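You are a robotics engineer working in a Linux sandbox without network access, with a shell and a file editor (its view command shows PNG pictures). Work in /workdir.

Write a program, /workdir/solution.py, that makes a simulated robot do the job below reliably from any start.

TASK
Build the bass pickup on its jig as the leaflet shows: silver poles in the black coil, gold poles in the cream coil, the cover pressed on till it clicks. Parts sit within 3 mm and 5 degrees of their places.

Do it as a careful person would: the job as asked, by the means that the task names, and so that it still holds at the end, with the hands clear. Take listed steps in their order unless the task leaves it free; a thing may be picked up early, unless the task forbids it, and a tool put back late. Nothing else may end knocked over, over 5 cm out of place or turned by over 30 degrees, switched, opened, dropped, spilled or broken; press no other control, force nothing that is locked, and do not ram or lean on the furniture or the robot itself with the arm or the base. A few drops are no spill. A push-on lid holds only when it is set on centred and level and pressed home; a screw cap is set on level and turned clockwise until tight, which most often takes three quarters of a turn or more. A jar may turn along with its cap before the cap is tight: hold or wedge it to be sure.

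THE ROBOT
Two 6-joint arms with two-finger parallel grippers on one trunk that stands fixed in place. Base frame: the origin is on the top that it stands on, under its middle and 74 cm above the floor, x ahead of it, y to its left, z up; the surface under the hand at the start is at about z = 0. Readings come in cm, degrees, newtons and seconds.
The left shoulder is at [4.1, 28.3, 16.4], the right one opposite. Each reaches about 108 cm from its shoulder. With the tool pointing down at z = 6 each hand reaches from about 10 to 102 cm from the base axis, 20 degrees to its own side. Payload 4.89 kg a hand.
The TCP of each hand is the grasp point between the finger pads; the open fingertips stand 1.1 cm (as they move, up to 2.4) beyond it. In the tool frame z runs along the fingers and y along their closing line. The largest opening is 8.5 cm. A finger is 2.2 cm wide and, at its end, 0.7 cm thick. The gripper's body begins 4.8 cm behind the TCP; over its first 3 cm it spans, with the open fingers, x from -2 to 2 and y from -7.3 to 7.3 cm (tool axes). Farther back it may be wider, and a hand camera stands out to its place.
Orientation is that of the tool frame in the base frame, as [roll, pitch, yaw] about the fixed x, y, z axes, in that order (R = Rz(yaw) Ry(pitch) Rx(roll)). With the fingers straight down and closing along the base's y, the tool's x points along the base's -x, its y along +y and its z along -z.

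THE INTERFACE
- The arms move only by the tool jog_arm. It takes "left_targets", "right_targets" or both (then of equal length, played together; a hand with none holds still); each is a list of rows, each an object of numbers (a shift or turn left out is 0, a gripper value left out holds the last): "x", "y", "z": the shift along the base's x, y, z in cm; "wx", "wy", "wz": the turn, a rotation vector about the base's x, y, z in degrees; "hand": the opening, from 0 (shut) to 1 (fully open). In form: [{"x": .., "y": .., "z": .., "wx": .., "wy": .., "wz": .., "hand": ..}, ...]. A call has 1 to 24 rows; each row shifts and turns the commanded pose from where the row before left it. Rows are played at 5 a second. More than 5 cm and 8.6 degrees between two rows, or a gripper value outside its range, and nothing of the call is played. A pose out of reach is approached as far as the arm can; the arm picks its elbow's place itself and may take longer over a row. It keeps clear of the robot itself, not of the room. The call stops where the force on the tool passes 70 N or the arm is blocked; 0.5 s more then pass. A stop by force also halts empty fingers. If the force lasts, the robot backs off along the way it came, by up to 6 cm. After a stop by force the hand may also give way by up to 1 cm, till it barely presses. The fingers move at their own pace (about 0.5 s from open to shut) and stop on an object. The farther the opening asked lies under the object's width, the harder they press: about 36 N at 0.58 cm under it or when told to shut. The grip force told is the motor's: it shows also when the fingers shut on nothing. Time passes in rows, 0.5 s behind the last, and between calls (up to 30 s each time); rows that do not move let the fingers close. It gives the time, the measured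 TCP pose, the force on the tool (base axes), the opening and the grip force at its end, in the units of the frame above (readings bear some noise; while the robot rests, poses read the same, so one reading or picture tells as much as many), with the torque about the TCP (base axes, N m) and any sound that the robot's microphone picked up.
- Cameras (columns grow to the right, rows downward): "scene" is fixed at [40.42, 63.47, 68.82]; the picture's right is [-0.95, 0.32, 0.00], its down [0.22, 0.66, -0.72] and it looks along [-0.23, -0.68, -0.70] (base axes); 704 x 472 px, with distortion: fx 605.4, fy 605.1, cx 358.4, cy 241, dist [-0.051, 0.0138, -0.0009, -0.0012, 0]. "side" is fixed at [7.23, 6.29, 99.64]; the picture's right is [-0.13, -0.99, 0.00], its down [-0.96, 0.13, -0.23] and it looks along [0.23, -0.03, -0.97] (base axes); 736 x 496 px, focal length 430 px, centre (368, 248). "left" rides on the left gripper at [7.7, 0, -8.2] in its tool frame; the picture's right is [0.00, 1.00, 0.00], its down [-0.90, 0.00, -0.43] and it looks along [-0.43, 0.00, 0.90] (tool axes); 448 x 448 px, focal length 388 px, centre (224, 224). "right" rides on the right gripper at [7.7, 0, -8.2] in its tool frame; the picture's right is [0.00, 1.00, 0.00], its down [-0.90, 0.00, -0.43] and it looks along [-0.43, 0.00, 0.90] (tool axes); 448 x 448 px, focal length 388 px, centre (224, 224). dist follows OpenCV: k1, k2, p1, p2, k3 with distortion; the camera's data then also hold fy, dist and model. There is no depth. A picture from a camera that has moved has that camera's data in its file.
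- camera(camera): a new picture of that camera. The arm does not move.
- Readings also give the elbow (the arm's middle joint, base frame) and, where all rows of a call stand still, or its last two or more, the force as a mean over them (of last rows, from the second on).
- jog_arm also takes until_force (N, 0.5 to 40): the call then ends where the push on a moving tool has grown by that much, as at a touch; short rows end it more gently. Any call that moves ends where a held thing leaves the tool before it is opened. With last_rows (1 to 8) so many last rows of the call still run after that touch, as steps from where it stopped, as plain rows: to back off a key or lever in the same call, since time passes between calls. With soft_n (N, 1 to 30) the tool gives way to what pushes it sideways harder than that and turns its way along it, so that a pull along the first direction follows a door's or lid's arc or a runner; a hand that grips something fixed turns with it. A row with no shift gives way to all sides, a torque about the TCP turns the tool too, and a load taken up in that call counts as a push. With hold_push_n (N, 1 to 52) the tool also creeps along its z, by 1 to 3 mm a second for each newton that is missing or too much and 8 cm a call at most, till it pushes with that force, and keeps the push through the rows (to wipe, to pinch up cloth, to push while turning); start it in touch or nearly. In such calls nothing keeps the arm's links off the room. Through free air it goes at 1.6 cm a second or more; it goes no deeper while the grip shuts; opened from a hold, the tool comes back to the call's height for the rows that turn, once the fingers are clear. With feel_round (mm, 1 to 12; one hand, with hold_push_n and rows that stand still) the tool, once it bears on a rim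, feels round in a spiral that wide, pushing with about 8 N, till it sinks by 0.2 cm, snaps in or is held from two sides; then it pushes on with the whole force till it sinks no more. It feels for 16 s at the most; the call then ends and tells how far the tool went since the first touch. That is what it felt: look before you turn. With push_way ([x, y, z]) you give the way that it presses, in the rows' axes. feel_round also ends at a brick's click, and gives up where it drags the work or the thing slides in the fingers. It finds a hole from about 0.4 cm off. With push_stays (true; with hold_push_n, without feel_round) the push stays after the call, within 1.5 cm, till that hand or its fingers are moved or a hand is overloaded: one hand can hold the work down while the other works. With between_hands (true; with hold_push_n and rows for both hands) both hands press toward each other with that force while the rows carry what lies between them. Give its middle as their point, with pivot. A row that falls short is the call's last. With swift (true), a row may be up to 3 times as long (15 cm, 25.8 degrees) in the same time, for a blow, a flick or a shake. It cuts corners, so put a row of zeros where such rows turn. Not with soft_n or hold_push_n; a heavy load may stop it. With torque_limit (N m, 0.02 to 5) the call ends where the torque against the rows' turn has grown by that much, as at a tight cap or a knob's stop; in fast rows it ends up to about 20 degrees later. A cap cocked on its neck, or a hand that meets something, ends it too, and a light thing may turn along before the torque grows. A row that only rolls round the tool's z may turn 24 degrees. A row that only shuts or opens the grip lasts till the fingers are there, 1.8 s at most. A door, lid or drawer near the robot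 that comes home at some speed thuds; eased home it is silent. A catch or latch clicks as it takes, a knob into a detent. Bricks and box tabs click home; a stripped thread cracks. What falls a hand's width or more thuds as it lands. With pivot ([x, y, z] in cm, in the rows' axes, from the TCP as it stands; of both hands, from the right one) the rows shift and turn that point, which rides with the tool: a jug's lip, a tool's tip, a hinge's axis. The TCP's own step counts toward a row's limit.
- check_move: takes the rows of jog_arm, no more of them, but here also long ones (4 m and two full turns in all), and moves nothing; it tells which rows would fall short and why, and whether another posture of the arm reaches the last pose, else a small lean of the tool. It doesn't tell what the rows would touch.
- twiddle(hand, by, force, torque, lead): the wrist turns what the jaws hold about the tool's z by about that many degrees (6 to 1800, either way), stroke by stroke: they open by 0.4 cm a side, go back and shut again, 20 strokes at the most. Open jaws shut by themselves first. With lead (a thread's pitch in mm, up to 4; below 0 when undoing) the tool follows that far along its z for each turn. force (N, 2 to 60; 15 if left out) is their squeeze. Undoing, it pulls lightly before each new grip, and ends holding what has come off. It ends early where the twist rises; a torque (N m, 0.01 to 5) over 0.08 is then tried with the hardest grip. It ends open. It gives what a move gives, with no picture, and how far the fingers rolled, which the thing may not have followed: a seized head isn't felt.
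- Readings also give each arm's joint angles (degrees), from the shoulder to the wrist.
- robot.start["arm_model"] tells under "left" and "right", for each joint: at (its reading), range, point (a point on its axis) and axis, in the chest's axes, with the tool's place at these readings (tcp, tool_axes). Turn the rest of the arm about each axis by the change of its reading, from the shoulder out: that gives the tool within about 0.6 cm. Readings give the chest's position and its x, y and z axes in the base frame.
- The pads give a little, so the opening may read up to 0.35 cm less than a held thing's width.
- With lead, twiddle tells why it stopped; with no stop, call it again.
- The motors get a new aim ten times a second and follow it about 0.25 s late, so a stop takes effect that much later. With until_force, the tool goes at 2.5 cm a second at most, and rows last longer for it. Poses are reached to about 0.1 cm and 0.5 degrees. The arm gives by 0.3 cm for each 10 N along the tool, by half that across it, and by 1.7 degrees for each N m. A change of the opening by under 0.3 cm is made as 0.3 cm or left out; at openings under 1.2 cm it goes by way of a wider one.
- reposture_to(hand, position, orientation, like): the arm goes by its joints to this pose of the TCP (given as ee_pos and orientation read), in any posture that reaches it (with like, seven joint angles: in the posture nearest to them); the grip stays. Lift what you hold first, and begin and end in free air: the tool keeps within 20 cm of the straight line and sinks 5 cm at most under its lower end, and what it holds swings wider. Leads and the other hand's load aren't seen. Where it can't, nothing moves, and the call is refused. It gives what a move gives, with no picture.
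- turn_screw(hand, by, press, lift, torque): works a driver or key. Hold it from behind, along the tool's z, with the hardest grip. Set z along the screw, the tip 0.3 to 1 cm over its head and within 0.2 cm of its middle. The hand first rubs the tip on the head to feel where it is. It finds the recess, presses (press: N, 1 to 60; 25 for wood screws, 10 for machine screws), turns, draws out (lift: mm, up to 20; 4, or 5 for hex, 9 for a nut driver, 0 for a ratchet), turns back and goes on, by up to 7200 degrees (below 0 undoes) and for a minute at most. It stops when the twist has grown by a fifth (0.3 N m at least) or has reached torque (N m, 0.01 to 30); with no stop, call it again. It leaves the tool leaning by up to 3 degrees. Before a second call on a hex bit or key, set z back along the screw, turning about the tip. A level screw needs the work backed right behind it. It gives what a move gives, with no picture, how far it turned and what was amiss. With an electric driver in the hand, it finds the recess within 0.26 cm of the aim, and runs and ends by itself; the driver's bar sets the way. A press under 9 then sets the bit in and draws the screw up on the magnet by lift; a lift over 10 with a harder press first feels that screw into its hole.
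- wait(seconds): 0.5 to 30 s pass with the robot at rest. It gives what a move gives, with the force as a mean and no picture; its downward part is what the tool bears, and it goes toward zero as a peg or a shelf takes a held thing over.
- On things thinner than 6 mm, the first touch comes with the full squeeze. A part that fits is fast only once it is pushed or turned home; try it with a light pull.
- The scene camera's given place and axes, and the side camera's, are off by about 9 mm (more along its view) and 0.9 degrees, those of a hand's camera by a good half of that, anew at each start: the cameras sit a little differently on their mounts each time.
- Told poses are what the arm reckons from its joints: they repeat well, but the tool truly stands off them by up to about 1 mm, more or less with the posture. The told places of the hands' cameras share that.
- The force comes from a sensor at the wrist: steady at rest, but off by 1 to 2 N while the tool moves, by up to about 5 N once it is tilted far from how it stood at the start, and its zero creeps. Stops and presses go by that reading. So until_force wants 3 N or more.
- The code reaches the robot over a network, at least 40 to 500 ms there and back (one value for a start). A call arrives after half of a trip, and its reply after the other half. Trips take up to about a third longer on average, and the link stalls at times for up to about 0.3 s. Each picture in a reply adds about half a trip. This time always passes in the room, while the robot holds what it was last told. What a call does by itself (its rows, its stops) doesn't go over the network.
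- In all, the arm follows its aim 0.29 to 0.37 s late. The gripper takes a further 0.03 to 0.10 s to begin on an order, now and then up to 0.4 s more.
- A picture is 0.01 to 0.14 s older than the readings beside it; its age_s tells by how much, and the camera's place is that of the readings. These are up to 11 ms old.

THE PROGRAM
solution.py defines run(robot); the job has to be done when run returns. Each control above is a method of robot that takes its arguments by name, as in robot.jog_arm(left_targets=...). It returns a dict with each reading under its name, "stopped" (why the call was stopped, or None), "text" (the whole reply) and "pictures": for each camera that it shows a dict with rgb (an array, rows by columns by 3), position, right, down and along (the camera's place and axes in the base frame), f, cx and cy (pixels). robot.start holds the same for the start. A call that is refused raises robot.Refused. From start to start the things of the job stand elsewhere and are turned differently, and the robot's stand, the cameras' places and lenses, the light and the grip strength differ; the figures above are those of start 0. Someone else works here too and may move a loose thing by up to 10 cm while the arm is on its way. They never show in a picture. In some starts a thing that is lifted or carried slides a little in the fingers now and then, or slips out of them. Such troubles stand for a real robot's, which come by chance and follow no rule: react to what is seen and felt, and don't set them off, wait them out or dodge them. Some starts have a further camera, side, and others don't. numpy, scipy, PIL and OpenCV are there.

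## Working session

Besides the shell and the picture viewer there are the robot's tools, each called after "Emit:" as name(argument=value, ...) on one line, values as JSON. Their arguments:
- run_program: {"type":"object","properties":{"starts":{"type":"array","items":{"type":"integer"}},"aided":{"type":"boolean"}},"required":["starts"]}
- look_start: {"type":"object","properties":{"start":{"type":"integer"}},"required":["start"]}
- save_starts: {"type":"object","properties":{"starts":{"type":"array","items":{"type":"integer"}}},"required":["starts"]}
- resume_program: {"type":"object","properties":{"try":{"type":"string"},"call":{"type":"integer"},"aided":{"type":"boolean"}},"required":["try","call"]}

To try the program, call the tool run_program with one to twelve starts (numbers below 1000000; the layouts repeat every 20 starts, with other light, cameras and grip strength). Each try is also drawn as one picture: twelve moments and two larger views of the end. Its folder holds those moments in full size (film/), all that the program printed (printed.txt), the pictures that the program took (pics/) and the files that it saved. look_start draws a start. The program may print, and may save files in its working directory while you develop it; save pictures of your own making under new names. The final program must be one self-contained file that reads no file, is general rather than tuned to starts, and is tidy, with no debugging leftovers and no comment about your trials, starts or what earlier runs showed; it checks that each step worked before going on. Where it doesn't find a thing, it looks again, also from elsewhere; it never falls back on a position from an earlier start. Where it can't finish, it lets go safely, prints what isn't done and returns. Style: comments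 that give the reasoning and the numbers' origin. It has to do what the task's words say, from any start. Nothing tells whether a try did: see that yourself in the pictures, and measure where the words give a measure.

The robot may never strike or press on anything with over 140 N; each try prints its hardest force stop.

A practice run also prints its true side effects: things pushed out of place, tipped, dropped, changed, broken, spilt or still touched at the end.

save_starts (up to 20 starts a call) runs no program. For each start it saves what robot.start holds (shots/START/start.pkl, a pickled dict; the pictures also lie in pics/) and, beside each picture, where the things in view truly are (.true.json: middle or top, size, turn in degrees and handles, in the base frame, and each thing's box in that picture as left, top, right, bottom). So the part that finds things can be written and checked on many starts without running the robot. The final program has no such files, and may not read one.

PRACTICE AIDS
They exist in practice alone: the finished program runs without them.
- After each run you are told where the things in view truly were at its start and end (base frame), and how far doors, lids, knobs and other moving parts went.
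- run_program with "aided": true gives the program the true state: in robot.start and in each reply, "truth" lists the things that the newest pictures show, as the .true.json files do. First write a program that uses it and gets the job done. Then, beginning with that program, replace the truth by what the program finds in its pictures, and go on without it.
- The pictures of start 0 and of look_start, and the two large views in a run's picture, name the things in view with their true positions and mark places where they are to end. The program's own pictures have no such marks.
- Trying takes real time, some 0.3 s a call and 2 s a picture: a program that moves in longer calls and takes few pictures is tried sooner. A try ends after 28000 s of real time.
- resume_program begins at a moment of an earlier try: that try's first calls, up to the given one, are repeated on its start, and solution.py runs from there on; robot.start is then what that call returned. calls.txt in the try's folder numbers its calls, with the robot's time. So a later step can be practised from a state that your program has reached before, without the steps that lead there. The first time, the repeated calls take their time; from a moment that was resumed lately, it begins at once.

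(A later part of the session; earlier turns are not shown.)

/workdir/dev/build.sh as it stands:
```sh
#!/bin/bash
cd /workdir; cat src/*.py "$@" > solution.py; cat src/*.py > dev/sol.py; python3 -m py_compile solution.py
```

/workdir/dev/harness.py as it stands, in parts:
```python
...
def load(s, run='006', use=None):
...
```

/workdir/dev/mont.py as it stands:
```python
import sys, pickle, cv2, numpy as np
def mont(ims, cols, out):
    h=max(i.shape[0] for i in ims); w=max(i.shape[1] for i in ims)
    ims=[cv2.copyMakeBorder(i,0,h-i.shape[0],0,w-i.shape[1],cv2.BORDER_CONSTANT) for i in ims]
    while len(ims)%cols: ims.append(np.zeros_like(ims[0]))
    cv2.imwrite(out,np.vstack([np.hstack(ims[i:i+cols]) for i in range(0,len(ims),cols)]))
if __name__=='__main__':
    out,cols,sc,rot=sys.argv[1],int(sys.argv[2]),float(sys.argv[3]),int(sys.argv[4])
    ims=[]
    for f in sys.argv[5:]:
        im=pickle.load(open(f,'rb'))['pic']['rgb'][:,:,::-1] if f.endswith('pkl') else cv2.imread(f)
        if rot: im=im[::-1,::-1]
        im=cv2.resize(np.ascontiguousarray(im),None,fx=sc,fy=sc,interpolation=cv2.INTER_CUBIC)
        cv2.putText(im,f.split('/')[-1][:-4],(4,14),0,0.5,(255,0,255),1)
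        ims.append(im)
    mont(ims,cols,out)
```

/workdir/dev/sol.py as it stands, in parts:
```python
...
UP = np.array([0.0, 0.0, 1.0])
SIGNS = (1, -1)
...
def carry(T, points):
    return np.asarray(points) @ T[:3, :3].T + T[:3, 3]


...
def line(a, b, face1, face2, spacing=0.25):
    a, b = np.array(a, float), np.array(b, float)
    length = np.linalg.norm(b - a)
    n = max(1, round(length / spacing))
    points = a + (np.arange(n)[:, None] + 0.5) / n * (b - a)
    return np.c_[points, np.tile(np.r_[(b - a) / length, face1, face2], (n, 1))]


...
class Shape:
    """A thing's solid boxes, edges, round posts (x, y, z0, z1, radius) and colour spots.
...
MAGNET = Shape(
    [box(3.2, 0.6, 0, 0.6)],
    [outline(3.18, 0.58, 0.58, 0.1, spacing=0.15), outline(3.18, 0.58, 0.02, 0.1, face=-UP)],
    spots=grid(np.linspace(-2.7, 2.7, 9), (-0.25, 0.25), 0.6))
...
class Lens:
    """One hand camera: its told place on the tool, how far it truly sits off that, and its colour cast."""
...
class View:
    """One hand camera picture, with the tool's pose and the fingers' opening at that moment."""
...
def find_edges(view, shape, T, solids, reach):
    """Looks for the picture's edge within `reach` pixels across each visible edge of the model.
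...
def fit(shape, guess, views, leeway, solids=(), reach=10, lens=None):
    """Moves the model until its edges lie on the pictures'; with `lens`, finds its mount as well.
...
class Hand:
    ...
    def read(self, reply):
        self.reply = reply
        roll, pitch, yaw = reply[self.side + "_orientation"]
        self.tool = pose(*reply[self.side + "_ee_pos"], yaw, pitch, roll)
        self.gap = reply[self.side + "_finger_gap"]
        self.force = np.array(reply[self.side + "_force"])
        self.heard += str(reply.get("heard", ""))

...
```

```bash
cd /workdir; ls runs | tail -30; grep -n -A45 "===== magnet" runs/017_start112/notes.txt | head -80; cat dev/show.py; cat dev/slides.py
```

```text
015_start10
015_start11
015_start12
015_start13
015_start18
015_start3
015_start6
015_start8
016_start100
016_start101
016_start102
016_start103
016_start104
016_start105
016_start106
016_start107
016_start108
016_start109
017_start100
017_start107
017_start110
017_start111
017_start112
017_start113
017_start114
017_start115
017_start116
017_start117
017_start118
017_start119
17:#27 ===== magnet
18-#27 plan left magnet [31.6 27.   1. ] tilt 0 cost -0.32 lean 0 1.2 seat 1.2
19-#28 close magnet magnet 0.92 [0.02 -0.02 -0.00 | 0.0 0.0 0.1] [0.49 0.49 0.53]
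20-#29 close magnet magnet 0.86 [-0.02 -0.01 -0.00 | 0.0 -0.0 0.2] [0.32 0.31 0.33]
21-#29 gap 1.2 1.2
22-#30 held 0.71 [0.01 -0.02 0.00 | 0.0 -0.0 -0.3]
23-#30 slid 0.83 [-0.35 -0.02 -0.39 | -0.0 16.1 -0.4]
24-#30 jig 0.92 [0.03 0.01 -0.01 | -0.0 0.0 0.0]
25-#30 base 0.88 [-0.06 0.00 0.00 | 0.0 0.0 -0.1]
26-#30 error [-0.42 0.01 0.56 | 0.1 16.2 0.1]
27-#31 held 0.71 [-0.00 -0.00 -0.00 | 0.1 -0.0 0.6]
28-#31 slid 0.82 [-0.14 -0.01 -0.31 | 0.0 -1.3 0.6]
29-#31 jig 0.95 [0.00 -0.01 0.02 | -0.0 -0.0 -0.0]
30-#31 base 0.84 [0.00 -0.00 0.00 | -0.0 -0.0 0.2]
31-#31 error [-0.14 -0.00 0.68 | 0.1 -1.2 0.3]
32-#31 set -0.04 let go 0.0 [-1.8 -0.5  8.9]
33-#32 jig 0.95 [0.00 0.00 0.01 | -0.0 0.1 -0.0]
34-#32 base 0.98 [0.01 -0.01 -0.00 | 0.0 0.0 -0.1]
35-#33 seated? magnet False 0.94 [0.05 0.34 0.35] [-0.34 -0.03 0.14 | -3.2 3.2 -0.2]
36-#36 askew magnet 1.0 [28.   7.9  0. ] 1
37-#36 askew magnet 0.99 [24.8  7.7  2.9] 1
38-#36 stock [('cream coil', [34.0, 0.7, 0.0], 0), ('gold pole', [17.1, -1.7, 0.0], 0), ('silver pole', [16.9, 1.2, 0.0], 0), ('silver pole', [13.1, -2.8, 0.0], 0), ('magnet', [24.8, 7.7, 2.9], 1)]
39-#36 plan left magnet [24.8  7.7  2.9] tilt 1 cost 0.09 lean 1 0.6 seat 1.2
40-#37 close magnet magnet 0.93 [0.03 -0.01 -0.03 | -0.0 1.2 -0.2] [0.46 0.44 0.46]
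41-#38 close magnet magnet 0.94 [0.02 0.00 -0.00 | -0.2 0.2 -0.2] [0.28 0.28 0.28]
42-#38 gap 0.0 1.2
43-#38 SETBACK the fingers missed the magnet
44-#41 askew magnet 1.0 [26.9  6.5  2. ] 89
45-#41 stock [('cream coil', [34.0, 0.7, 0.0], 0), ('gold pole', [17.1, -1.7, 0.0], 0), ('silver pole', [17.0, 1.3, 0.0], 0), ('silver pole', [13.1, -2.8, 0.0], 0), ('magnet', [26.9, 6.5, 2.0], 89)]
46-#41 no plan magnet [26.9  6.5  2. ] [0, 0]
47-#41 no plan magnet [26.9  6.5  2. ] [0, 0]
48-#41 no plan magnet [26.9  6.5  2. ] [0, 0]
49-#51 askew magnet 0.99 [24.8  7.6  2.8] 3
50-#51 stock [('cover', [0.5, -11.2, 0.0], 0), ('cream coil', [34.0, 0.7, 0.0], 0), ('black coil', [22.7, 31.6, 0.0], 0), ('silver pole', [17.8, 23.7, 0.0], 0), ('silver pole', [17.2, -1.6, 0.0], 0), ('silver pole', [17.0, 1.3, 0.0], 0), ('gold pole', [38.4, 18.4, 0.0], 0), ('gold pole', [33.8, -10.4, 0.0], 0), ('gold pole', [37.0, -13.8, 0.0], 0), ('silver pole', [13.1, -2.7, 0.0], 0), ('silver pole', [6.8, 7.6, 0.0], 0), ('magnet', [24.8, 7.6, 2.8], 3)]
51-#51 plan left magnet [24.8  7.6  2.8] tilt 3 cost 0.15 lean 3 0.6 seat 1.2
52-#52 close magnet magnet 0.96 [0.03 0.02 -0.06 | -1.0 -0.9 -0.5] [0.4  0.4  0.41]
53-#53 close magnet None 0.87 [-0.05 -0.02 0.05 | 2.1 1.3 0.5] [0.19 0.18 0.19]
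54-#53 gap 1.2 1.2
55-#54 held 0.61 [0.01 -0.01 -0.00 | 0.0 0.1 -0.0]
56-#54 slid 0.78 [-0.35 -0.02 -0.41 | -0.0 16.8 -0.4]
57-#54 jig 0.94 [0.01 0.01 -0.02 | -0.0 0.0 -0.0]
58-#54 base 0.91 [-0.03 0.04 0.00 | 0.0 0.0 -0.2]
59-#54 error [-0.43 0.04 0.54 | 0.1 16.9 -0.1]
60-#55 held 0.75 [0.00 -0.00 -0.00 | 0.1 -0.0 0.6]
61-#55 slid 0.91 [0.34 -0.02 0.40 | 0.2 -16.8 0.4]
62-#55 jig 0.98 [-0.02 -0.02 0.00 | 0.0 -0.0 0.1]
# usage: show.py run out cols scale idx[:x,y,half] ...   draws the last fit of each shape
import sys, pickle, numpy as np, cv2
sys.path.insert(0,'/workdir/dev')
import sol
from sol import *
from mont import mont
sol.POLE_ENDS=sol.POLE_FACE
def views_of(run):
    S=pickle.load(open(f'/workdir/runs/{run}/shots.pkl','rb'))
    for s in S:
        l=Lens(s['pic'],s['tool'])
        if isinstance(s['lens'],dict): vars(l).update(s['lens'])
        else: l.error,l.balance=s['lens']
        s['view']=View(s['pic'],l,s['tool'],s['gap'])
    return S
def overlay(s, fits, sc=1.0, crop=None, draw=True):
    v=s['view']; im=np.ascontiguousarray(s['pic']['rgb'][:,:,::-1])
    off=np.zeros(2); size=int(448*sc)
    if crop is not None:
        off=np.array(crop[:2])-crop[2]; sc=size/(2*crop[2])
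    M=np.array([[sc,0,-off[0]*sc],[0,sc,-off[1]*sc]])
    im=cv2.warpAffine(im,M,(size,size),flags=cv2.INTER_CUBIC)
    im=(255*(im/255.)**0.75).astype(np.uint8)
    for f in fits if draw else []:
        pts,n,o,found=find_edges(v,getattr(sol,f['shape']),f['T'],f['solids'],2)
        if not len(pts): continue
        for p,ok in zip((v.project(carry(f['T'],pts))-off)*sc,found&(abs(o)<1)):
            cv2.circle(im,tuple(np.round(p*16).astype(int).tolist()),18,(255,255,0) if ok else (255,0,255),-1,cv2.LINE_AA,4)
    return np.ascontiguousarray(im[::-1,::-1])
if __name__=='__main__':
    run,out,cols,sc=sys.argv[1],sys.argv[2],int(sys.argv[3]),float(sys.argv[4])
    S=views_of(run); ims=[]
    for a in sys.argv[5:]:
        draw=not a.endswith('n'); a=a.rstrip('n')
        i,*c=a.split(':'); s=S[int(i)]
        fits=list({f['shape']:f for f in s['fits']}.values())
        crop=None
        if c and ',' in c[0]: crop=[float(x) for x in c[0].split(',')]
        elif c:
            f=s['fits'][int(c[1]) if len(c)>1 else 0]
            crop=[*s['view'].project(carry(f['T'],[0,0,.6])),float(c[0])]
        im=overlay(s,fits,sc,crop,draw)
        cv2.putText(im,i+' '+' '.join('%s %.2f'%(f['shape'][:3],f['q']) for f in fits),(4,14),0,0.5,(255,255,255),1)
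        ims.append(im)
    mont(ims,cols,out)
# true in-hand pose at the first picture over the seat against the guess
import sys,glob,os,pickle; sys.path.insert(0,'/workdir/dev')
import numpy as np
from sol import *
import sol
np.set_printoptions(precision=2, suppress=True, linewidth=200)
names={'POLE_FACE':'pole piece','POLE':'pole piece','POLE_ENDS':'pole piece','MAGNET':'bar magnet','COIL':'coil','PLATE':'base plate','COVER':'bass cover'}
mid={'pole piece':1.1,'bar magnet':.3,'coil':.65,'base plate':.75,'bass cover':1.1}
Q={}
for p in sorted(glob.glob('/workdir/runs/01[0-9]_*/shots.pkl')):
    run=p.split('/')[-2]; S=pickle.load(open(p,'rb')); L=open(p.replace('shots.pkl','notes.txt')).read().split('\n')
    for k,(a,b) in enumerate(zip(L,L[1:])):
        if a.split()[1:2]==['gap'] and b.split()[1:2]==['held']:
            j=int(b.split()[0][1:]); f=S[j]['fits'][0]; n=names[f['shape']]
            ts=[t for t in S[j]['truth'] or [] if n in t['name']]
            if not ts: continue
            c=carry(f['guess'],[0,0,mid[n]])
            t=min(ts,key=lambda t:np.linalg.norm(np.array(t['centre'])-c))
            d=np.array(t['centre'])-c
            q=float(b.split()[2]); Q.setdefault(n,[]).append(q)
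            if abs(d).max()>.25 or t.get('tilt',0)>3 or 'slid' in L[k+2] or (n=='pole piece' and q<.7 and run>'013'): print(run,j,n,d,t.get('tilt'),'lean %.0f'%(180-tilt_of(S[j]['tool'])),b.split(' ',1)[1],'|',L[k+2] if 'slid' in L[k+2] else '')
for n,q in Q.items(): print(n,len(q),np.percentile(q,[0,2,10,50]))
```

```bash
cd /workdir; grep -H " slid " runs/01[3-7]*/notes.txt -B1 | cut -c1-140 | head -90
```

```text
runs/013_start0/notes.txt-#54 held 0.7 [-0.01 -0.01 -0.00 | 0.1 -0.0 0.0]
runs/013_start0/notes.txt:#54 slid 0.87 [0.62 0.03 0.19 | -0.1 -19.5 -0.0]
--
runs/013_start0/notes.txt-#55 held 0.65 [0.00 -0.01 0.00 | -0.0 0.0 -0.0]
runs/013_start0/notes.txt:#55 slid 0.91 [0.37 -0.03 -1.31 | 0.1 -5.9 -0.0]
--
runs/013_start0/notes.txt-#56 held 0.82 [0.00 -0.00 0.00 | 0.0 0.0 0.0]
runs/013_start0/notes.txt:#56 slid 0.95 [0.00 -0.03 0.34 | 0.0 1.8 -0.0]
--
runs/013_start0/notes.txt-#61 held 0.46 [0.00 -0.00 0.00 | 0.3 0.0 0.0]
runs/013_start0/notes.txt:#61 slid 0.96 [0.54 -0.03 -0.06 | -0.2 -20.5 -0.1]
--
runs/013_start0/notes.txt-#62 held 0.86 [-0.00 0.00 0.00 | 0.1 -0.0 0.0]
runs/013_start0/notes.txt:#62 slid 0.96 [0.99 -0.07 -1.60 | 0.1 -13.8 -0.2]
--
runs/013_start0/notes.txt-#63 held 0.88 [0.00 -0.00 -0.00 | 0.0 0.0 0.0]
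runs/013_start0/notes.txt:#63 slid 1.0 [-0.00 -0.02 -0.35 | 0.0 0.9 0.0]
--
runs/013_start1/notes.txt-#69 held 0.72 [0.00 -0.03 0.00 | -0.0 0.0 -0.0]
runs/013_start1/notes.txt:#69 slid 0.89 [-0.32 -0.05 0.09 | -0.5 7.0 0.0]
--
runs/013_start1/notes.txt-#70 held 0.61 [0.00 0.01 0.00 | -0.1 0.0 -0.0]
runs/013_start1/notes.txt:#70 slid 0.92 [0.00 0.04 0.43 | -0.0 -6.1 -0.0]
--
runs/013_start18/notes.txt-#54 held 0.5 [0.00 0.03 -0.00 | -0.0 0.0 0.0]
runs/013_start18/notes.txt:#54 slid 1.0 [-0.00 0.02 0.23 | -0.0 -3.7 -0.0]
--
runs/013_start18/notes.txt-#85 held 0.37 [0.00 0.03 0.00 | 0.1 0.0 0.0]
runs/013_start18/notes.txt:#85 slid 0.9 [-0.58 0.04 0.12 | -0.3 0.4 0.1]
--
runs/013_start9/notes.txt-#69 held 0.82 [0.01 -0.02 0.00 | -0.2 0.0 0.0]
runs/013_start9/notes.txt:#69 slid 1.0 [0.73 0.00 -1.24 | -0.0 -8.1 -0.0]
--
runs/015_start10/notes.txt-#22 held 0.51 [0.09 -0.06 0.00 | -0.8 0.0 -0.5]
runs/015_start10/notes.txt:#22 slid 0.93 [-0.15 0.01 -0.37 | 0.1 8.4 0.0]
--
runs/015_start18/notes.txt-#30 held 0.61 [0.01 0.01 0.00 | -0.0 0.1 0.0]
runs/015_start18/notes.txt:#30 slid 0.79 [0.44 0.03 -0.38 | 0.0 -22.6 -0.1]
--
runs/015_start18/notes.txt-#31 held 0.68 [-0.00 -0.01 0.00 | 0.0 -0.0 0.0]
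runs/015_start18/notes.txt:#31 slid 0.9 [-0.42 0.00 0.12 | 0.1 16.9 0.5]
--
runs/015_start3/notes.txt-#121 held 0.28 [0.10 0.13 -0.00 | 0.5 -0.0 -0.5]
runs/015_start3/notes.txt:#121 slid 0.85 [0.05 0.02 -0.33 | -0.0 -1.0 -0.1]
--
runs/016_start103/notes.txt-#30 held 0.56 [-0.01 0.02 0.00 | -0.1 0.0 0.0]
runs/016_start103/notes.txt:#30 slid 0.75 [-0.19 0.06 -0.20 | -0.1 11.1 0.2]
--
runs/016_start103/notes.txt-#31 held 0.56 [0.00 -0.01 0.00 | -0.0 -0.0 0.1]
runs/016_start103/notes.txt:#31 slid 0.67 [0.19 -0.02 0.08 | -0.1 -6.6 0.2]
--
runs/017_start110/notes.txt-#22 held 0.57 [0.10 0.09 -0.00 | 1.0 0.0 0.9]
runs/017_start110/notes.txt:#22 slid 0.9 [0.00 -0.01 -0.44 | 0.8 7.1 -0.6]
--
runs/017_start112/notes.txt-#30 held 0.71 [0.01 -0.02 0.00 | 0.0 -0.0 -0.3]
runs/017_start112/notes.txt:#30 slid 0.83 [-0.35 -0.02 -0.39 | -0.0 16.1 -0.4]
--
runs/017_start112/notes.txt-#31 held 0.71 [-0.00 -0.00 -0.00 | 0.1 -0.0 0.6]
runs/017_start112/notes.txt:#31 slid 0.82 [-0.14 -0.01 -0.31 | 0.0 -1.3 0.6]
--
runs/017_start112/notes.txt-#54 held 0.61 [0.01 -0.01 -0.00 | 0.0 0.1 -0.0]
runs/017_start112/notes.txt:#54 slid 0.78 [-0.35 -0.02 -0.41 | -0.0 16.8 -0.4]
--
runs/017_start112/notes.txt-#55 held 0.75 [0.00 -0.00 -0.00 | 0.1 -0.0 0.6]
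runs/017_start112/notes.txt:#55 slid 0.91 [0.34 -0.02 0.40 | 0.2 -16.8 0.4]
```

```bash
cd /workdir; python3 dev/show.py 017_start112 /tmp/a.png 4 0.9 30:130n 31:130n 54:130n 55:130n 30:130 31:130 54:130 55:130; sed -n 62,80p runs/017_start112/notes.txt | cut -c1-150; grep -A8 "#29 " runs/017_start112/moves.txt | cut -c1-200 | head -20
```

```text
#55 jig 0.98 [-0.02 -0.02 0.00 | 0.0 -0.0 0.1]
#55 base 0.93 [0.01 0.00 0.00 | -0.0 -0.0 0.1]
#55 error [0.31 -0.00 1.33 | 0.3 -16.3 0.1]
#56 held 0.67 [-0.01 0.02 -0.00 | 0.0 -0.0 -0.5]
#56 jig 0.92 [0.01 -0.01 0.00 | -0.0 0.0 -0.0]
#56 base 0.9 [-0.00 -0.00 0.00 | 0.0 0.0 -0.1]
#56 error [-0.01 0.03 0.91 | -0.1 0.2 -0.2]
#56 set -0.1 let go 0.0 [-0.8  0.8  7.8]
#57 jig 0.96 [-0.00 0.03 0.01 | 0.0 0.0 0.0]
#57 base 0.95 [0.06 -0.01 0.00 | 0.0 0.0 0.3]
#58 seated? magnet magnet 0.99 [0.04 0.06 0.1 ] [0.06 -0.03 0.05 | -3.1 -0.3 0.2]
#58 ===== black coil
#58 plan left black coil [22.7 31.6  0. ] tilt 0 cost -0.29 lean 10 1.2 seat 2.3
#59 close black coil black coil 0.97 [0.00 -0.02 0.00 | -0.0 -0.0 0.1] [0.2 0.2 0.2]
#60 close black coil black coil 0.89 [0.01 0.00 0.00 | 0.0 -0.0 -0.1] [0.17 0.16 0.16]
#60 gap 2.27 2.3
#61 held 0.86 [-0.04 -0.03 0.00 | -0.2 -0.1 0.1]
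#61 jig 0.92 [0.03 -0.01 0.02 | 0.0 -0.0 -0.0]
#61 base 0.88 [0.01 0.00 0.00 | 0.0 0.0 0.1]
#29 t193.4 l 1 {} at [31.64 27.03  3.63] yaw 86 tw 90/90 off [ 0.02  0.01 -0.01] [0.1 0.1 0.1] gap 1.2 F [-0.5  0.1  0.6] None []
#29 t195.5 l 6 {} at [31.6  27.04  9.65] yaw 86 tw 90/90 off [-0.02  0.02  0.01] [0.1 0.1 0.1] gap 1.2 F [-0.1  0.3 -0.5] None []
#29 t201.5 l 24 {} at [24.83  7.94  8.64] yaw -90 tw -49/-48 off [ 0.03 -0.    0.01] [ 0.1 -0.2  0.2] gap 1.2 F [ 0.   0.3 -0.1] None []
#29 t205.2 l 14 {'until_force': 5} at [24.81  7.98  6.19] yaw -89 tw -48/-48 off [ 0.01  0.04 -0.01] [ 0.1 -0.2  0.3] gap 1.2 F [-0.2  0.2  0.4] None []
#30 t207.4 l 4 {} at [24.82  8.41  6.63] yaw -90 tw -59/-58 off [ 0.02 -0.01  0.08] [ 0.2 -0.1 -0.1] gap 1.2 F [-0.1 -0.3  1.4] None []
#31 t209.2 l 2 {} at [24.81  8.26  6.92] yaw -90 tw -58/-57 off [-0.02  0.05  0.03] [-0.1  0.2 -0.2] gap 1.2 F [-0.2  0.   0.7] None []
#31 t211.4 l 9 {'until_force': 5} at [24.86  8.22  5.95] yaw -90 tw -58/-57 off [0.03 0.01 0.5 ] [-0.1  0.2 -0.2] gap 1.2 F [-0.2 -0.3  2. ] stopped in row 7 (left hand): the force on the tool changed
#31 t212.7 l 2 {} at [24.87  8.21  5.91] yaw -90 tw -58/-57 off [ 0.04 -0.    0.26] [ 0.1  0.1 -0.1] gap 1.2 F [-1.8 -0.5  8.9] None []
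#31 t214.0 l 2 {} at [24.86  8.22  5.92] yaw -90 tw -58/-57 off [ 0.03  0.01 -0.04] [ 0.   0.2 -0.1] gap 1.2 F [-0.6 -0.1  2.2] None []
#31 t215.3 l 1 {} at [24.86  8.22  5.92] yaw -90 tw -58/-57 off [ 0.03  0.01 -0.04] [ 0.   0.2 -0.1] gap 1.79 F [-0.5 -0.1  1.4] None []
#31 t217.6 l 7 {} at [24.85  9.38 10.34] yaw -90 tw -60/-59 off [0.02 0.03 0.03] [ 0.   0.2 -0.1] gap 1.79 F [ 0.3 -0.3  0.9] None []
#31 t219.1 l 1 {} at [24.85  9.37 10.34] yaw -90 tw -60/-59 off [0.02 0.02 0.03] [ 0.   0.2 -0.1] gap 8.51 F [ 0.3 -0.1  0.8] None []
```

View /tmp/a.png

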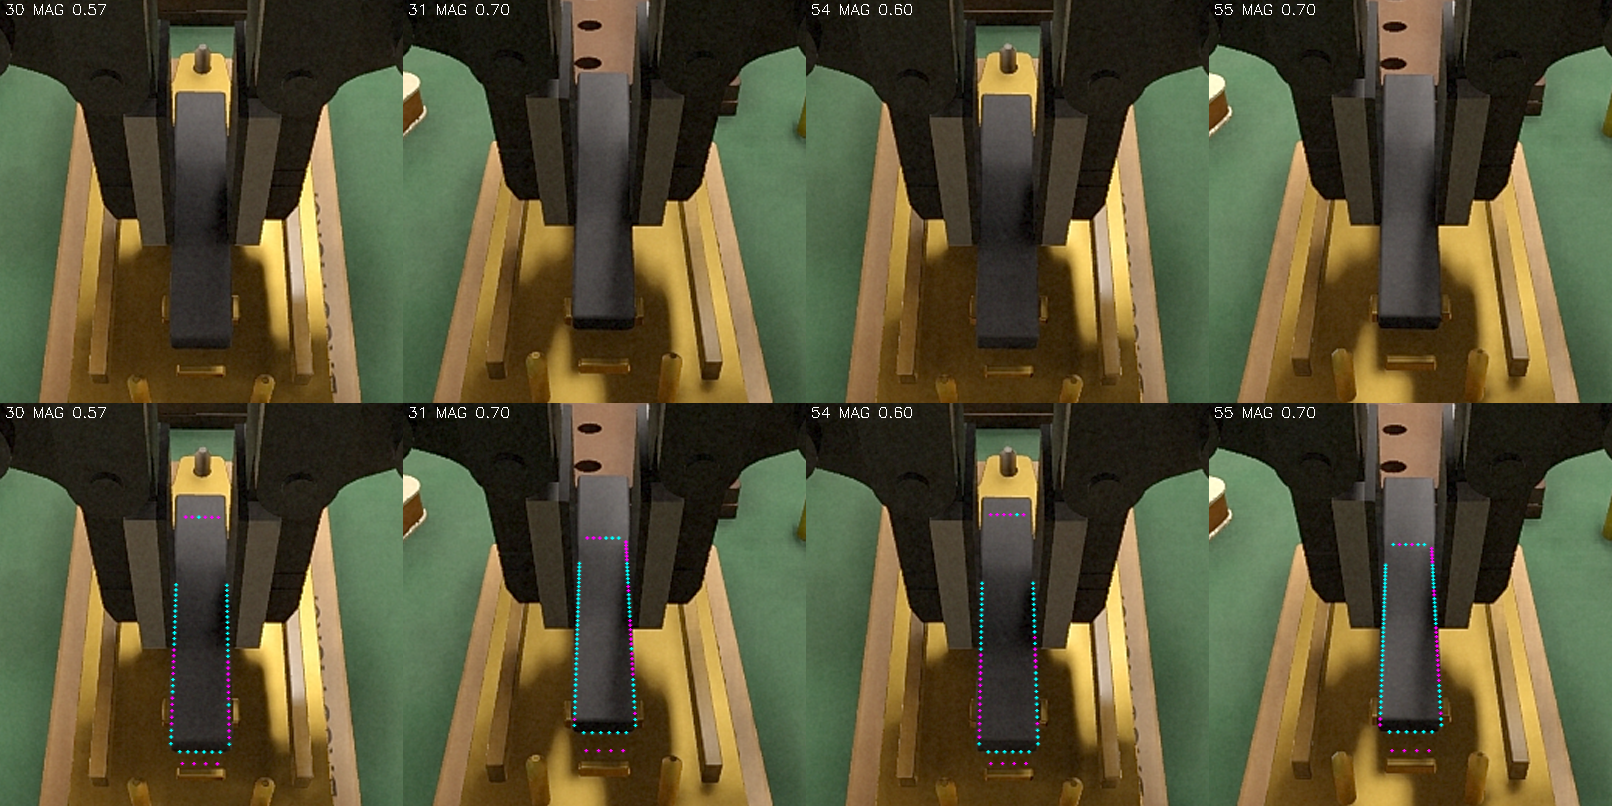

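```bash
cd /workdir; bash dev/build.sh dev/debug.py; cat > dev/t20.py <<'EOF'
# magnet in the fingers: agreement of the whole and of the ends, unslid against slid
import sys,glob,pickle; sys.path.insert(0,'/workdir/dev')
import numpy as np
from sol import *
import sol
from show import views_of
np.set_printoptions(precision=2, suppress=True, linewidth=200)
ends=Shape(MAGNET.boxes,[line([3.18*s,-0.45,0.58],[3.18*s,0.45,0.58],UP,[s,0,0],0.1) for s in SIGNS]+[line([3.18*s,-0.45,0.02],[3.18*s,0.45,0.02],-UP,[s,0,0],0.1) for s in SIGNS])
cache=[]
for p in sorted(glob.glob('/workdir/runs/01[0-9]_*/notes.txt')):
    run=p.split('/')[-2]; L=open(p).read().split('\n'); step=''; js=[]
    for a,b in zip(L,L[1:]):
        w=a.split()
        if w[1:2]==['=====']: step=w[2]
        if step=='magnet' and w[1:2]==['gap'] and b.split()[1:2]==['held']: js.append(int(b.split()[0][1:]))
    if not js: continue
    S=pickle.load(open(p.replace('notes.txt','shots.pkl'),'rb'))
    for j in js:
        s=S[j]; cache.append((run,j,{k:s[k] for k in ('pic','tool','gap','lens','truth')},s['fits'][0]['guess']))
pickle.dump(cache,open('/workdir/dev/magnet_held.pkl','wb'))
print(len(cache))
EOF
python3 dev/t20.py
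cat > dev/t21.py <<'EOF'
import sys,glob,pickle; sys.path.insert(0,'/workdir/dev')
import numpy as np
from sol import *
import sol
np.set_printoptions(precision=2, suppress=True, linewidth=200)
def view_of(s):
    l=Lens(s['pic'],s['tool'])
    if isinstance(s['lens'],dict): vars(l).update(s['lens'])
    else: l.error,l.balance=s['lens']
    return View(s['pic'],l,s['tool'],s['gap'])
far=Shape(MAGNET.boxes,[line([3.18*s,-0.45,0.58],[3.18*s,0.45,0.58],UP,[s,0,0],0.1) for s in SIGNS]+[line([3.18*s,-0.45,0.02],[3.18*s,0.45,0.02],-UP,[s,0,0],0.1) for s in SIGNS])
if __name__=='__main__':
  for run,j,s,guess in pickle.load(open('/workdir/dev/magnet_held.pkl','rb')):
    v=view_of(s)
    T,q=fit(MAGNET,guess,[v],np.array([0.03,0.3,0.01,0.03,0.005,0.03]),reach=4)
    pts,n,off,found=find_edges(v,far,T,(),3)
    key=[(round(p[0]),round(p[2],1)) for p in pts]
    out=[]
    for k in sorted(set(key)):
        m=np.array([x==k for x in key]); 
        out.append('%s n%d f%d off %.1f'%(k,m.sum(),(found&m).sum(),np.median(off[found&m]) if (found&m).any() else 9))
    tr=[t for t in s['truth'] or [] if 'bar magnet' in t['name']]
    print(run,j,'q%.2f'%q,'|'.join(out).replace('np.float64',''), (np.array(tr[0]['centre'])-carry(guess,[0,0,.3]),tr[0].get('tilt')) if tr else '')
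EOF
python3 dev/t21.py
```

```text
Traceback (most recent call last):
  File "/workdir/dev/t20.py", line 17, in <module>
    S=pickle.load(open(p.replace('notes.txt','shots.pkl'),'rb'))
                  ~~~~^^^^^^^^^^^^^^^^^^^^^^^^^^^^^^^^^^^^^^^^^
FileNotFoundError: [Errno 2] No such file or directory: '/workdir/runs/013_start0/shots.pkl'
Traceback (most recent call last):
  File "/workdir/dev/t21.py", line 13, in <module>
    for run,j,s,guess in pickle.load(open('/workdir/dev/magnet_held.pkl','rb')):
                                     ~~~~^^^^^^^^^^^^^^^^^^^^^^^^^^^^^^^^^^^^^
FileNotFoundError: [Errno 2] No such file or directory: '/workdir/dev/magnet_held.pkl'
```

```bash
cd /workdir; sed -i "s/    if not js: continue/    if not js or not __import__('os').path.exists(p.replace('notes.txt','shots.pkl')): continue/" dev/t20.py; python3 dev/t20.py; python3 dev/t21.py; df -h /workdir | tail -1
```

```text
56
012_start10 31 q0.73 (-3, (0.0)) n9 f9 off 0.1|(-3, (0.6)) n9 f9 off 0.2|(3, (0.6)) n9 f9 off 0.1 (array([ 0.04,  0.05, -0.03]), 1)
012_start12 30 q0.75 (-3, (0.0)) n9 f9 off -1.1|(-3, (0.6)) n9 f9 off -1.4|(3, (0.6)) n8 f8 off -2.8 (array([ 0.04, -0.07, -0.04]), 1)
012_start13 30 q0.86 (-3, (0.6)) n8 f8 off 0.0|(3, (0.0)) n9 f9 off -0.1|(3, (0.6)) n9 f9 off 0.3 (array([-0.05,  0.01,  0.01]), 0)
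012_start14 30 q0.85 (-3, (0.6)) n9 f9 off 0.3|(3, (0.0)) n9 f9 off 0.2|(3, (0.6)) n9 f9 off 0.4 (array([0.03, 0.08, 0.03]), 0)
012_start15 30 q0.80 (-3, (0.6)) n8 f8 off 0.2|(3, (0.0)) n9 f9 off -0.2|(3, (0.6)) n9 f9 off 0.0 (array([ 0.01, -0.03, -0.05]), 0)
012_start16 30 q0.52 (-3, (0.0)) n9 f6 off 3.0|(-3, (0.6)) n9 f0 off 9.0|(3, (0.6)) n8 f0 off 9.0 (array([-0.09,  0.1 ,  0.02]), 0)
012_start17 30 q0.78 (-3, (0.6)) n7 f7 off 1.9|(3, (0.0)) n9 f9 off 0.0|(3, (0.6)) n9 f9 off 0.4 (array([ 0.05, -0.07, -0.13]), 0)
012_start18 30 q0.78 (-3, (0.6)) n9 f9 off 0.2|(3, (0.0)) n9 f9 off -0.9|(3, (0.6)) n9 f9 off 0.2 (array([-0.02, -0.07, -0.04]), 0)
012_start19 30 q0.86 (-3, (0.6)) n8 f8 off 0.3|(3, (0.0)) n9 f9 off -0.9|(3, (0.6)) n9 f9 off -0.3 (array([-0.04, -0.03, -0.  ]), 1)
012_start3 30 q0.79 (-3, (0.6)) n9 f9 off 0.5|(3, (0.0)) n9 f9 off -0.3|(3, (0.6)) n9 f9 off -0.4 (array([-0.02, -0.02,  0.  ]), 0)
012_start9 34 q0.56 (-3, (0.6)) n6 f6 off 1.2|(3, (0.0)) n9 f9 off -0.4|(3, (0.6)) n9 f9 off -0.5 (array([ 0.02, -0.03, -0.02]), 0)
013_start1 30 q0.78 (-3, (0.6)) n9 f9 off -0.1|(3, (0.0)) n9 f9 off -0.2|(3, (0.6)) n9 f9 off -0.1 (array([0.02, 0.06, 0.03]), 0)
013_start11 30 q0.78 (-3, (0.6)) n8 f8 off -1.5|(3, (0.0)) n9 f9 off 0.0|(3, (0.6)) n9 f9 off 0.2 (array([-0.04,  0.07,  0.04]), 0)
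013_start12 30 q0.89 (-3, (0.0)) n9 f9 off 0.4|(-3, (0.6)) n9 f9 off 0.2|(3, (0.6)) n8 f8 off -0.0 (array([ 0.05, -0.11, -0.02]), 1)
013_start13 30 q0.87 (-3, (0.6)) n9 f9 off -0.6|(3, (0.0)) n9 f9 off -0.1|(3, (0.6)) n9 f9 off 0.1 (array([0.  , 0.04, 0.  ]), 0)
013_start16 30 q0.76 (-3, (0.0)) n9 f9 off 0.6|(-3, (0.6)) n9 f9 off 0.3|(3, (0.6)) n8 f8 off -0.3 (array([-0.01, -0.01, -0.  ]), 0)
013_start18 30 q0.73 (-3, (0.6)) n9 f9 off -0.4|(3, (0.0)) n9 f9 off -0.3|(3, (0.6)) n9 f9 off 0.2 (array([-0.04, -0.01,  0.01]), 0)
013_start2 30 q0.81 (-3, (0.6)) n6 f6 off 0.1|(3, (0.0)) n9 f9 off -0.4|(3, (0.6)) n9 f9 off 0.0 (array([ 0.01,  0.01, -0.05]), 0)
013_start4 30 q0.88 (-3, (0.6)) n9 f9 off -0.3|(3, (0.0)) n9 f9 off 0.2|(3, (0.6)) n9 f9 off -0.3 (array([-0.05,  0.05, -0.  ]), 0)
013_start5 30 q0.68 (-3, (0.0)) n9 f9 off 0.1|(-3, (0.6)) n9 f9 off 0.1|(3, (0.6)) n9 f9 off 0.4 (array([-0.09, -0.06, -0.01]), 0)
013_start7 30 q0.81 (-3, (0.6)) n7 f7 off -0.1|(3, (0.0)) n9 f9 off -0.0|(3, (0.6)) n9 f9 off -0.1 (array([-0.01,  0.01,  0.01]), 0)
013_start9 30 q0.66 (-3, (0.6)) n7 f7 off 0.3|(3, (0.0)) n9 f9 off -0.5|(3, (0.6)) n9 f9 off 0.1 (array([-0.04, -0.08, -0.03]), 0)
014_start0 35 q0.71 (-3, (0.0)) n9 f9 off 0.2|(-3, (0.6)) n9 f9 off -0.3|(3, (0.6)) n6 f6 off 0.3 (array([-0.  ,  0.05, -0.01]), 0)
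014_start11 30 q0.69 (-3, (0.6)) n8 f8 off -1.2|(3, (0.0)) n9 f9 off 0.0|(3, (0.6)) n9 f9 off 0.8 (array([-0.02,  0.08,  0.04]), 0)
014_start12 35 q0.80 (-3, (0.0)) n9 f9 off 0.9|(-3, (0.6)) n9 f4 off 2.6|(3, (0.6)) n9 f9 off -0.1 (array([-0.03, -0.17,  0.  ]), 1)
014_start18 30 q0.67 (-3, (0.6)) n9 f9 off -0.2|(3, (0.0)) n9 f9 off 0.7|(3, (0.6)) n9 f9 off 0.5 (array([ 0.01, -0.01,  0.04]), 0)
014_start3 30 q0.83 (-3, (0.6)) n9 f9 off 0.5|(3, (0.0)) n9 f9 off -0.2|(3, (0.6)) n9 f9 off 0.5 (array([-0.02,  0.06, -0.01]), 0)
015_start10 31 q0.69 (-3, (0.0)) n9 f9 off 0.3|(-3, (0.6)) n9 f9 off 0.1|(3, (0.6)) n9 f9 off 0.1 (array([0.  , 0.03, 0.03]), 0)
015_start11 30 q0.75 (-3, (0.6)) n8 f8 off -1.3|(3, (0.0)) n9 f9 off -0.1|(3, (0.6)) n9 f9 off 0.4 (array([-0.07,  0.1 ,  0.01]), 0)
015_start12 30 q0.80 (-3, (0.0)) n9 f9 off 0.3|(-3, (0.6)) n9 f9 off -0.0|(3, (0.6)) n9 f9 off -0.1 (array([-0.02, -0.09, -0.01]), 0)
015_start13 30 q0.85 (-3, (0.6)) n9 f9 off -0.4|(3, (0.0)) n9 f9 off -0.2|(3, (0.6)) n9 f9 off 0.3 (array([-0.04,  0.03, -0.04]), 0)
015_start18 30 q0.61 (-3, (0.6)) n9 f9 off -1.0|(3, (0.0)) n9 f9 off 0.8|(3, (0.6)) n9 f9 off 1.5 (array([-0.05,  0.03,  0.01]), 0)
015_start3 30 q0.82 (-3, (0.6)) n9 f9 off -0.1|(3, (0.0)) n9 f9 off 0.1|(3, (0.6)) n9 f9 off 0.1 (array([0.  , 0.02, 0.06]), 0)
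015_start6 30 q0.71 (-3, (0.6)) n9 f9 off 0.1|(3, (0.0)) n9 f9 off -0.2|(3, (0.6)) n9 f9 off 0.1 (array([-0.02,  0.05,  0.06]), 0)
015_start8 30 q0.85 (-3, (0.0)) n9 f9 off 0.2|(-3, (0.6)) n9 f9 off 0.6|(3, (0.6)) n9 f9 off 0.0 (array([ 0.03, -0.04,  0.02]), 0)
016_start101 30 q0.67 (-3, (0.6)) n9 f9 off -0.4|(3, (0.0)) n9 f9 off -0.1|(3, (0.6)) n9 f9 off 0.6 
016_start102 30 q0.86 (-3, (0.6)) n8 f8 off -0.4|(3, (0.0)) n9 f9 off -0.2|(3, (0.6)) n9 f9 off 0.3 
016_start103 30 q0.56 (-3, (0.6)) n9 f9 off -0.5|(3, (0.0)) n9 f9 off -0.2|(3, (0.6)) n9 f9 off -0.1 
016_start104 30 q0.78 (-3, (0.6)) n9 f9 off -0.1|(3, (0.0)) n9 f9 off -0.2|(3, (0.6)) n9 f9 off -0.3 
016_start105 30 q0.73 (-3, (0.0)) n9 f9 off 0.2|(-3, (0.6)) n9 f9 off -0.6|(3, (0.6)) n7 f7 off 0.9 
016_start106 30 q0.71 (-3, (0.6)) n9 f9 off 0.1|(3, (0.0)) n9 f9 off -0.4|(3, (0.6)) n9 f9 off 0.2 
016_start108 30 q0.70 (-3, (0.0)) n9 f9 off 0.3|(-3, (0.6)) n9 f9 off -0.0|(3, (0.6)) n5 f5 off 0.6 
016_start109 30 q0.83 (-3, (0.6)) n9 f9 off -0.2|(3, (0.0)) n9 f9 off 0.1|(3, (0.6)) n9 f9 off 0.2 
017_start100 30 q0.72 (-3, (0.6)) n7 f7 off -0.7|(3, (0.0)) n9 f9 off -0.1|(3, (0.6)) n9 f9 off 0.1 
017_start107 30 q0.89 (-3, (0.6)) n9 f9 off 0.1|(3, (0.0)) n9 f9 off -0.1|(3, (0.6)) n9 f9 off 0.1 
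017_start110 31 q0.90 (-3, (0.0)) n9 f9 off 0.5|(-3, (0.6)) n9 f9 off -0.3|(3, (0.6)) n8 f8 off 0.1 
017_start111 30 q0.74 (-3, (0.6)) n7 f7 off 0.6|(3, (0.0)) n9 f9 off 0.1|(3, (0.6)) n9 f9 off -0.5 
017_start112 30 q0.71 (-3, (0.0)) n9 f9 off 0.1|(-3, (0.6)) n9 f9 off -0.9|(3, (0.6)) n9 f9 off 0.5 
017_start112 54 q0.61 (-3, (0.0)) n9 f9 off 0.4|(-3, (0.6)) n9 f9 off 0.2|(3, (0.6)) n9 f9 off -1.1 
017_start113 30 q0.92 (-3, (0.6)) n9 f9 off -0.1|(3, (0.0)) n9 f9 off -0.1|(3, (0.6)) n9 f9 off 0.2 
017_start114 30 q0.84 (-3, (0.6)) n9 f9 off -0.4|(3, (0.0)) n9 f9 off -0.1|(3, (0.6)) n9 f9 off 0.3 
017_start115 30 q0.69 (-3, (0.6)) n7 f7 off -0.3|(3, (0.0)) n9 f9 off 0.0|(3, (0.6)) n9 f9 off 0.1 
017_start116 30 q0.61 (-3, (0.0)) n9 f9 off 0.2|(-3, (0.6)) n9 f9 off 0.2|(3, (0.6)) n5 f5 off -0.0 
017_start117 30 q0.77 (-3, (0.6)) n9 f9 off -0.5|(3, (0.0)) n9 f9 off -0.1|(3, (0.6)) n9 f9 off 0.1 
017_start118 30 q0.74 (-3, (0.6)) n8 f8 off -0.9|(3, (0.0)) n9 f9 off -0.1|(3, (0.6)) n9 f8 off 0.7 
017_start119 30 q0.81 (-3, (0.6)) n8 f8 off -0.0|(3, (0.0)) n9 f9 off -0.0|(3, (0.6)) n9 f9 off 0.2 
/dev/vda        252G  7.8G   74G  10% /
```

```bash
cd /workdir; cat > dev/t22.py <<'EOF'
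# share of the cross edges that are found within 2 px, in all first pictures over the seat
import sys,glob,pickle,os; sys.path.insert(0,'/workdir/dev')
import numpy as np
from sol import *
import sol
from t21 import view_of
np.set_printoptions(precision=2, suppress=True, linewidth=200)
R={}
for p in sorted(glob.glob('/workdir/runs/01[2-9]_*/shots.pkl')):
    run=p.split('/')[-2]; S=pickle.load(open(p,'rb')); L=open(p.replace('shots.pkl','notes.txt')).read().split('\n')
    for k,(a,b) in enumerate(zip(L,L[1:])):
        if a.split()[1:2]==['gap'] and b.split()[1:2]==['held']:
            j=int(b.split()[0][1:]); f=S[j]['fits'][0]
            if 'POLE' in f['shape']: continue
            v=view_of(S[j]); sh=getattr(sol,f['shape'])
            _,n,off,found=find_edges(v,sh,f['T'],(),2)
            ac=abs(n[:,1])>0.8
            r=found[ac].mean(); R.setdefault(f['shape'],[]).append(r)
            if 'slid' in L[k+2] or r<0.7: print(run,j,f['shape'],ac.sum(),'%.2f'%r,b.split(' ',1)[1],'|',L[k+2] if 'slid' in L[k+2] else '')
for n,q in R.items(): print(n,len(q),np.percentile(q,[0,5,20,50]))
EOF
python3 dev/t22.py
```

```text
012_start10 22 PLATE 27 1.00 held 0.59 [-0.24 0.14 0.00 | -0.2 -1.5 -0.7] [0.86 0.64 0.19] | #22 slid 0.92 [0.13 0.07 -0.45 | 0.1 -10.2 -0.2]
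012_start16 30 MAGNET 15 1.00 held 0.7 [-0.14 -0.00 -0.00 | 0.0 0.5 0.1] [0.24 0.24 0.26] | #30 slid 0.81 [0.01 -0.02 -0.25 | 0.0 -1.5 0.2]
012_start19 40 COIL 61 1.00 held 0.9 [0.12 -0.08 -0.00 | -0.0 0.3 0.1] [0.91 0.83 0.68] | #40 slid 0.92 [0.21 -0.07 -0.11 | 0.0 -0.2 0.1]
014_start12 35 MAGNET 16 0.69 held 0.8 [0.00 -0.02 -0.00 | -0.0 0.0 0.8] | 
015_start10 22 PLATE 27 0.85 held 0.51 [0.09 -0.06 0.00 | -0.8 0.0 -0.5] | #22 slid 0.93 [-0.15 0.01 -0.37 | 0.1 8.4 0.0]
015_start18 30 MAGNET 16 0.94 held 0.61 [0.01 0.01 0.00 | -0.0 0.1 0.0] | #30 slid 0.79 [0.44 0.03 -0.38 | 0.0 -22.6 -0.1]
015_start3 121 COVER 88 0.32 held 0.28 [0.10 0.13 -0.00 | 0.5 -0.0 -0.5] | #121 slid 0.85 [0.05 0.02 -0.33 | -0.0 -1.0 -0.1]
016_start103 30 MAGNET 16 1.00 held 0.56 [-0.01 0.02 0.00 | -0.1 0.0 0.0] | #30 slid 0.75 [-0.19 0.06 -0.20 | -0.1 11.1 0.2]
017_start110 22 PLATE 46 0.63 held 0.57 [0.10 0.09 -0.00 | 1.0 0.0 0.9] | #22 slid 0.9 [0.00 -0.01 -0.44 | 0.8 7.1 -0.6]
017_start112 30 MAGNET 16 1.00 held 0.71 [0.01 -0.02 0.00 | 0.0 -0.0 -0.3] | #30 slid 0.83 [-0.35 -0.02 -0.39 | -0.0 16.1 -0.4]
017_start112 54 MAGNET 16 1.00 held 0.61 [0.01 -0.01 -0.00 | 0.0 0.1 -0.0] | #54 slid 0.78 [-0.35 -0.02 -0.41 | -0.0 16.8 -0.4]
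PLATE 56 [0.63 0.91 0.98 1.  ]
MAGNET 56 [0.69 0.98 1.   1.  ]
COIL 110 [0.81 0.88 0.97 1.  ]
COVER 42 [0.32 0.89 0.9  0.92]
```

```bash
cd /workdir; grep -H "held 0\.[0-5]" runs/01[5-7]*/notes.txt | cut -c1-120; grep -B3 -A12 "held 0.44" runs/017_start119/notes.txt | cut -c1-170
```

```text
runs/015_start10/notes.txt:#22 held 0.51 [0.09 -0.06 0.00 | -0.8 0.0 -0.5]
runs/015_start10/notes.txt:#128 held 0.59 [-0.00 0.01 -0.00 | 0.0 -0.0 0.0]
runs/015_start3/notes.txt:#121 held 0.28 [0.10 0.13 -0.00 | 0.5 -0.0 -0.5]
runs/016_start101/notes.txt:#81 held 0.52 [-0.00 0.04 0.00 | -0.0 -0.0 -0.0]
runs/016_start101/notes.txt:#88 held 0.45 [0.01 -0.00 0.00 | -0.3 0.0 -0.0]
runs/016_start101/notes.txt:#95 held 0.4 [0.01 -0.02 0.00 | 0.0 0.0 -0.0]
runs/016_start101/notes.txt:#102 held 0.54 [0.01 0.03 0.00 | -0.0 0.0 -0.0]
runs/016_start101/notes.txt:#123 held 0.59 [0.02 0.00 0.00 | -0.1 0.1 -0.0]
runs/016_start101/notes.txt:#130 held 0.57 [0.01 0.00 0.00 | 0.3 0.1 -0.0]
runs/016_start101/notes.txt:#137 held 0.23 [0.01 -0.05 0.00 | 0.2 0.0 -0.0]
runs/016_start101/notes.txt:#144 held 0.42 [0.01 0.04 0.00 | -0.2 0.0 0.0]
runs/016_start101/notes.txt:#151 held 0.37 [0.02 0.02 0.00 | -0.2 0.0 0.0]
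runs/016_start101/notes.txt:#158 held 0.57 [0.00 0.02 0.00 | -0.2 -0.0 0.0]
runs/016_start101/notes.txt:#165 held 0.27 [0.01 0.01 0.00 | -0.3 0.0 0.0]
runs/016_start101/notes.txt:#172 held 0.4 [0.01 -0.01 0.00 | -0.1 0.0 -0.0]
runs/016_start101/notes.txt:#184 held 0.45 [0.00 0.04 0.00 | -0.1 -0.0 0.0]
runs/016_start101/notes.txt:#191 held 0.58 [-0.01 0.03 -0.00 | -0.2 -0.0 0.0]
runs/016_start101/notes.txt:#198 held 0.59 [-0.01 0.02 -0.00 | -0.1 -0.0 -0.0]
runs/016_start101/notes.txt:#205 held 0.48 [0.01 -0.01 0.00 | 0.2 0.0 0.0]
runs/016_start101/notes.txt:#219 held 0.59 [0.00 0.01 0.00 | -0.0 -0.0 0.0]
runs/016_start101/notes.txt:#226 held 0.58 [0.00 0.03 0.00 | -0.1 0.0 0.0]
runs/016_start103/notes.txt:#30 held 0.56 [-0.01 0.02 0.00 | -0.1 0.0 0.0]
runs/016_start103/notes.txt:#31 held 0.56 [0.00 -0.01 0.00 | -0.0 -0.0 0.1]
runs/016_start103/notes.txt:#32 held 0.59 [0.00 0.00 0.00 | -0.1 0.0 0.1]
runs/017_start110/notes.txt:#22 held 0.57 [0.10 0.09 -0.00 | 1.0 0.0 0.9]
runs/017_start114/notes.txt:#58 held 0.5 [-0.00 0.07 -0.00 | 0.0 0.0 0.0]
runs/017_start119/notes.txt:#62 held 0.44 [-0.01 0.06 -0.00 | 0.1 -0.0 -0.0]
#60 close gold pole gold pole 1.0 [0.02 0.02 -0.00 | 0.0 -0.0 -0.0] [1.07 0.74 0.11]
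#61 close gold pole gold pole 1.0 [-0.03 0.02 0.00 | -0.0 0.0 -0.0] [1.06 0.72 0.1 ]
#61 gap 0.93 0.95
#62 held 0.44 [-0.01 0.06 -0.00 | 0.1 -0.0 -0.0]
#62 SETBACK the gold pole has shifted in the fingers
#62 put down gold pole 0 0.0 [39.   5.9  4. ]
#65 stock [('gold pole', [38.8, 6.0, 0.0], 0)]
#65 plan right gold pole [ 35.4 -16.5   0. ] tilt 0 cost -0.70 lean 0 1.2 seat 0.95
#66 close gold pole gold pole 1.0 [0.03 -0.01 0.00 | -0.0 -0.0 0.0] [1.01 0.69 0.1 ]
#67 close gold pole gold pole 0.93 [0.03 0.05 0.00 | -0.0 0.0 -0.0] [0.96 0.65 0.09]
#67 gap 0.96 0.95
#68 held 0.89 [-0.01 0.00 -0.00 | 0.2 -0.0 -0.0]
#68 jig 0.98 [0.05 -0.04 -0.00 | -0.0 -0.0 0.0]
#68 base 0.88 [0.05 0.00 0.00 | 0.0 -0.0 -0.2]
#68 error [-0.08 0.13 2.59 | 0.7 0.0 -0.0]
#68 set -0.02 let go 0.44 [-1.8 -1.   8.1]
```

```bash
cd /workdir; python3 dev/show.py 016_start101 /tmp/a.png 5 0.7 81:50 88:50 95:50 137:50 165:50 81:50n 88:50n 95:50n 137:50n 165:50n; python3 dev/show.py 017_start119 /tmp/b.png 4 0.7 62:50 62:50n 68:50 68:50n;  python3 dev/show.py 017_start114 /tmp/c.png 4 0.7 58:50 58:50n; python3 -c "
import cv2,numpy as np
a,b,c=[cv2.imread('/tmp/%s.png'%k) for k in 'abc']
print(a.shape,b.shape,c.shape)
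w=a.shape[1]
r=np.hstack([b,c[:,:w-b.shape[1]]])
cv2.imwrite('/tmp/a.png',np.vstack([a,r[:,:w]]))"
```

```text
(626, 1565, 3) (313, 1252, 3) (313, 1252, 3)
```

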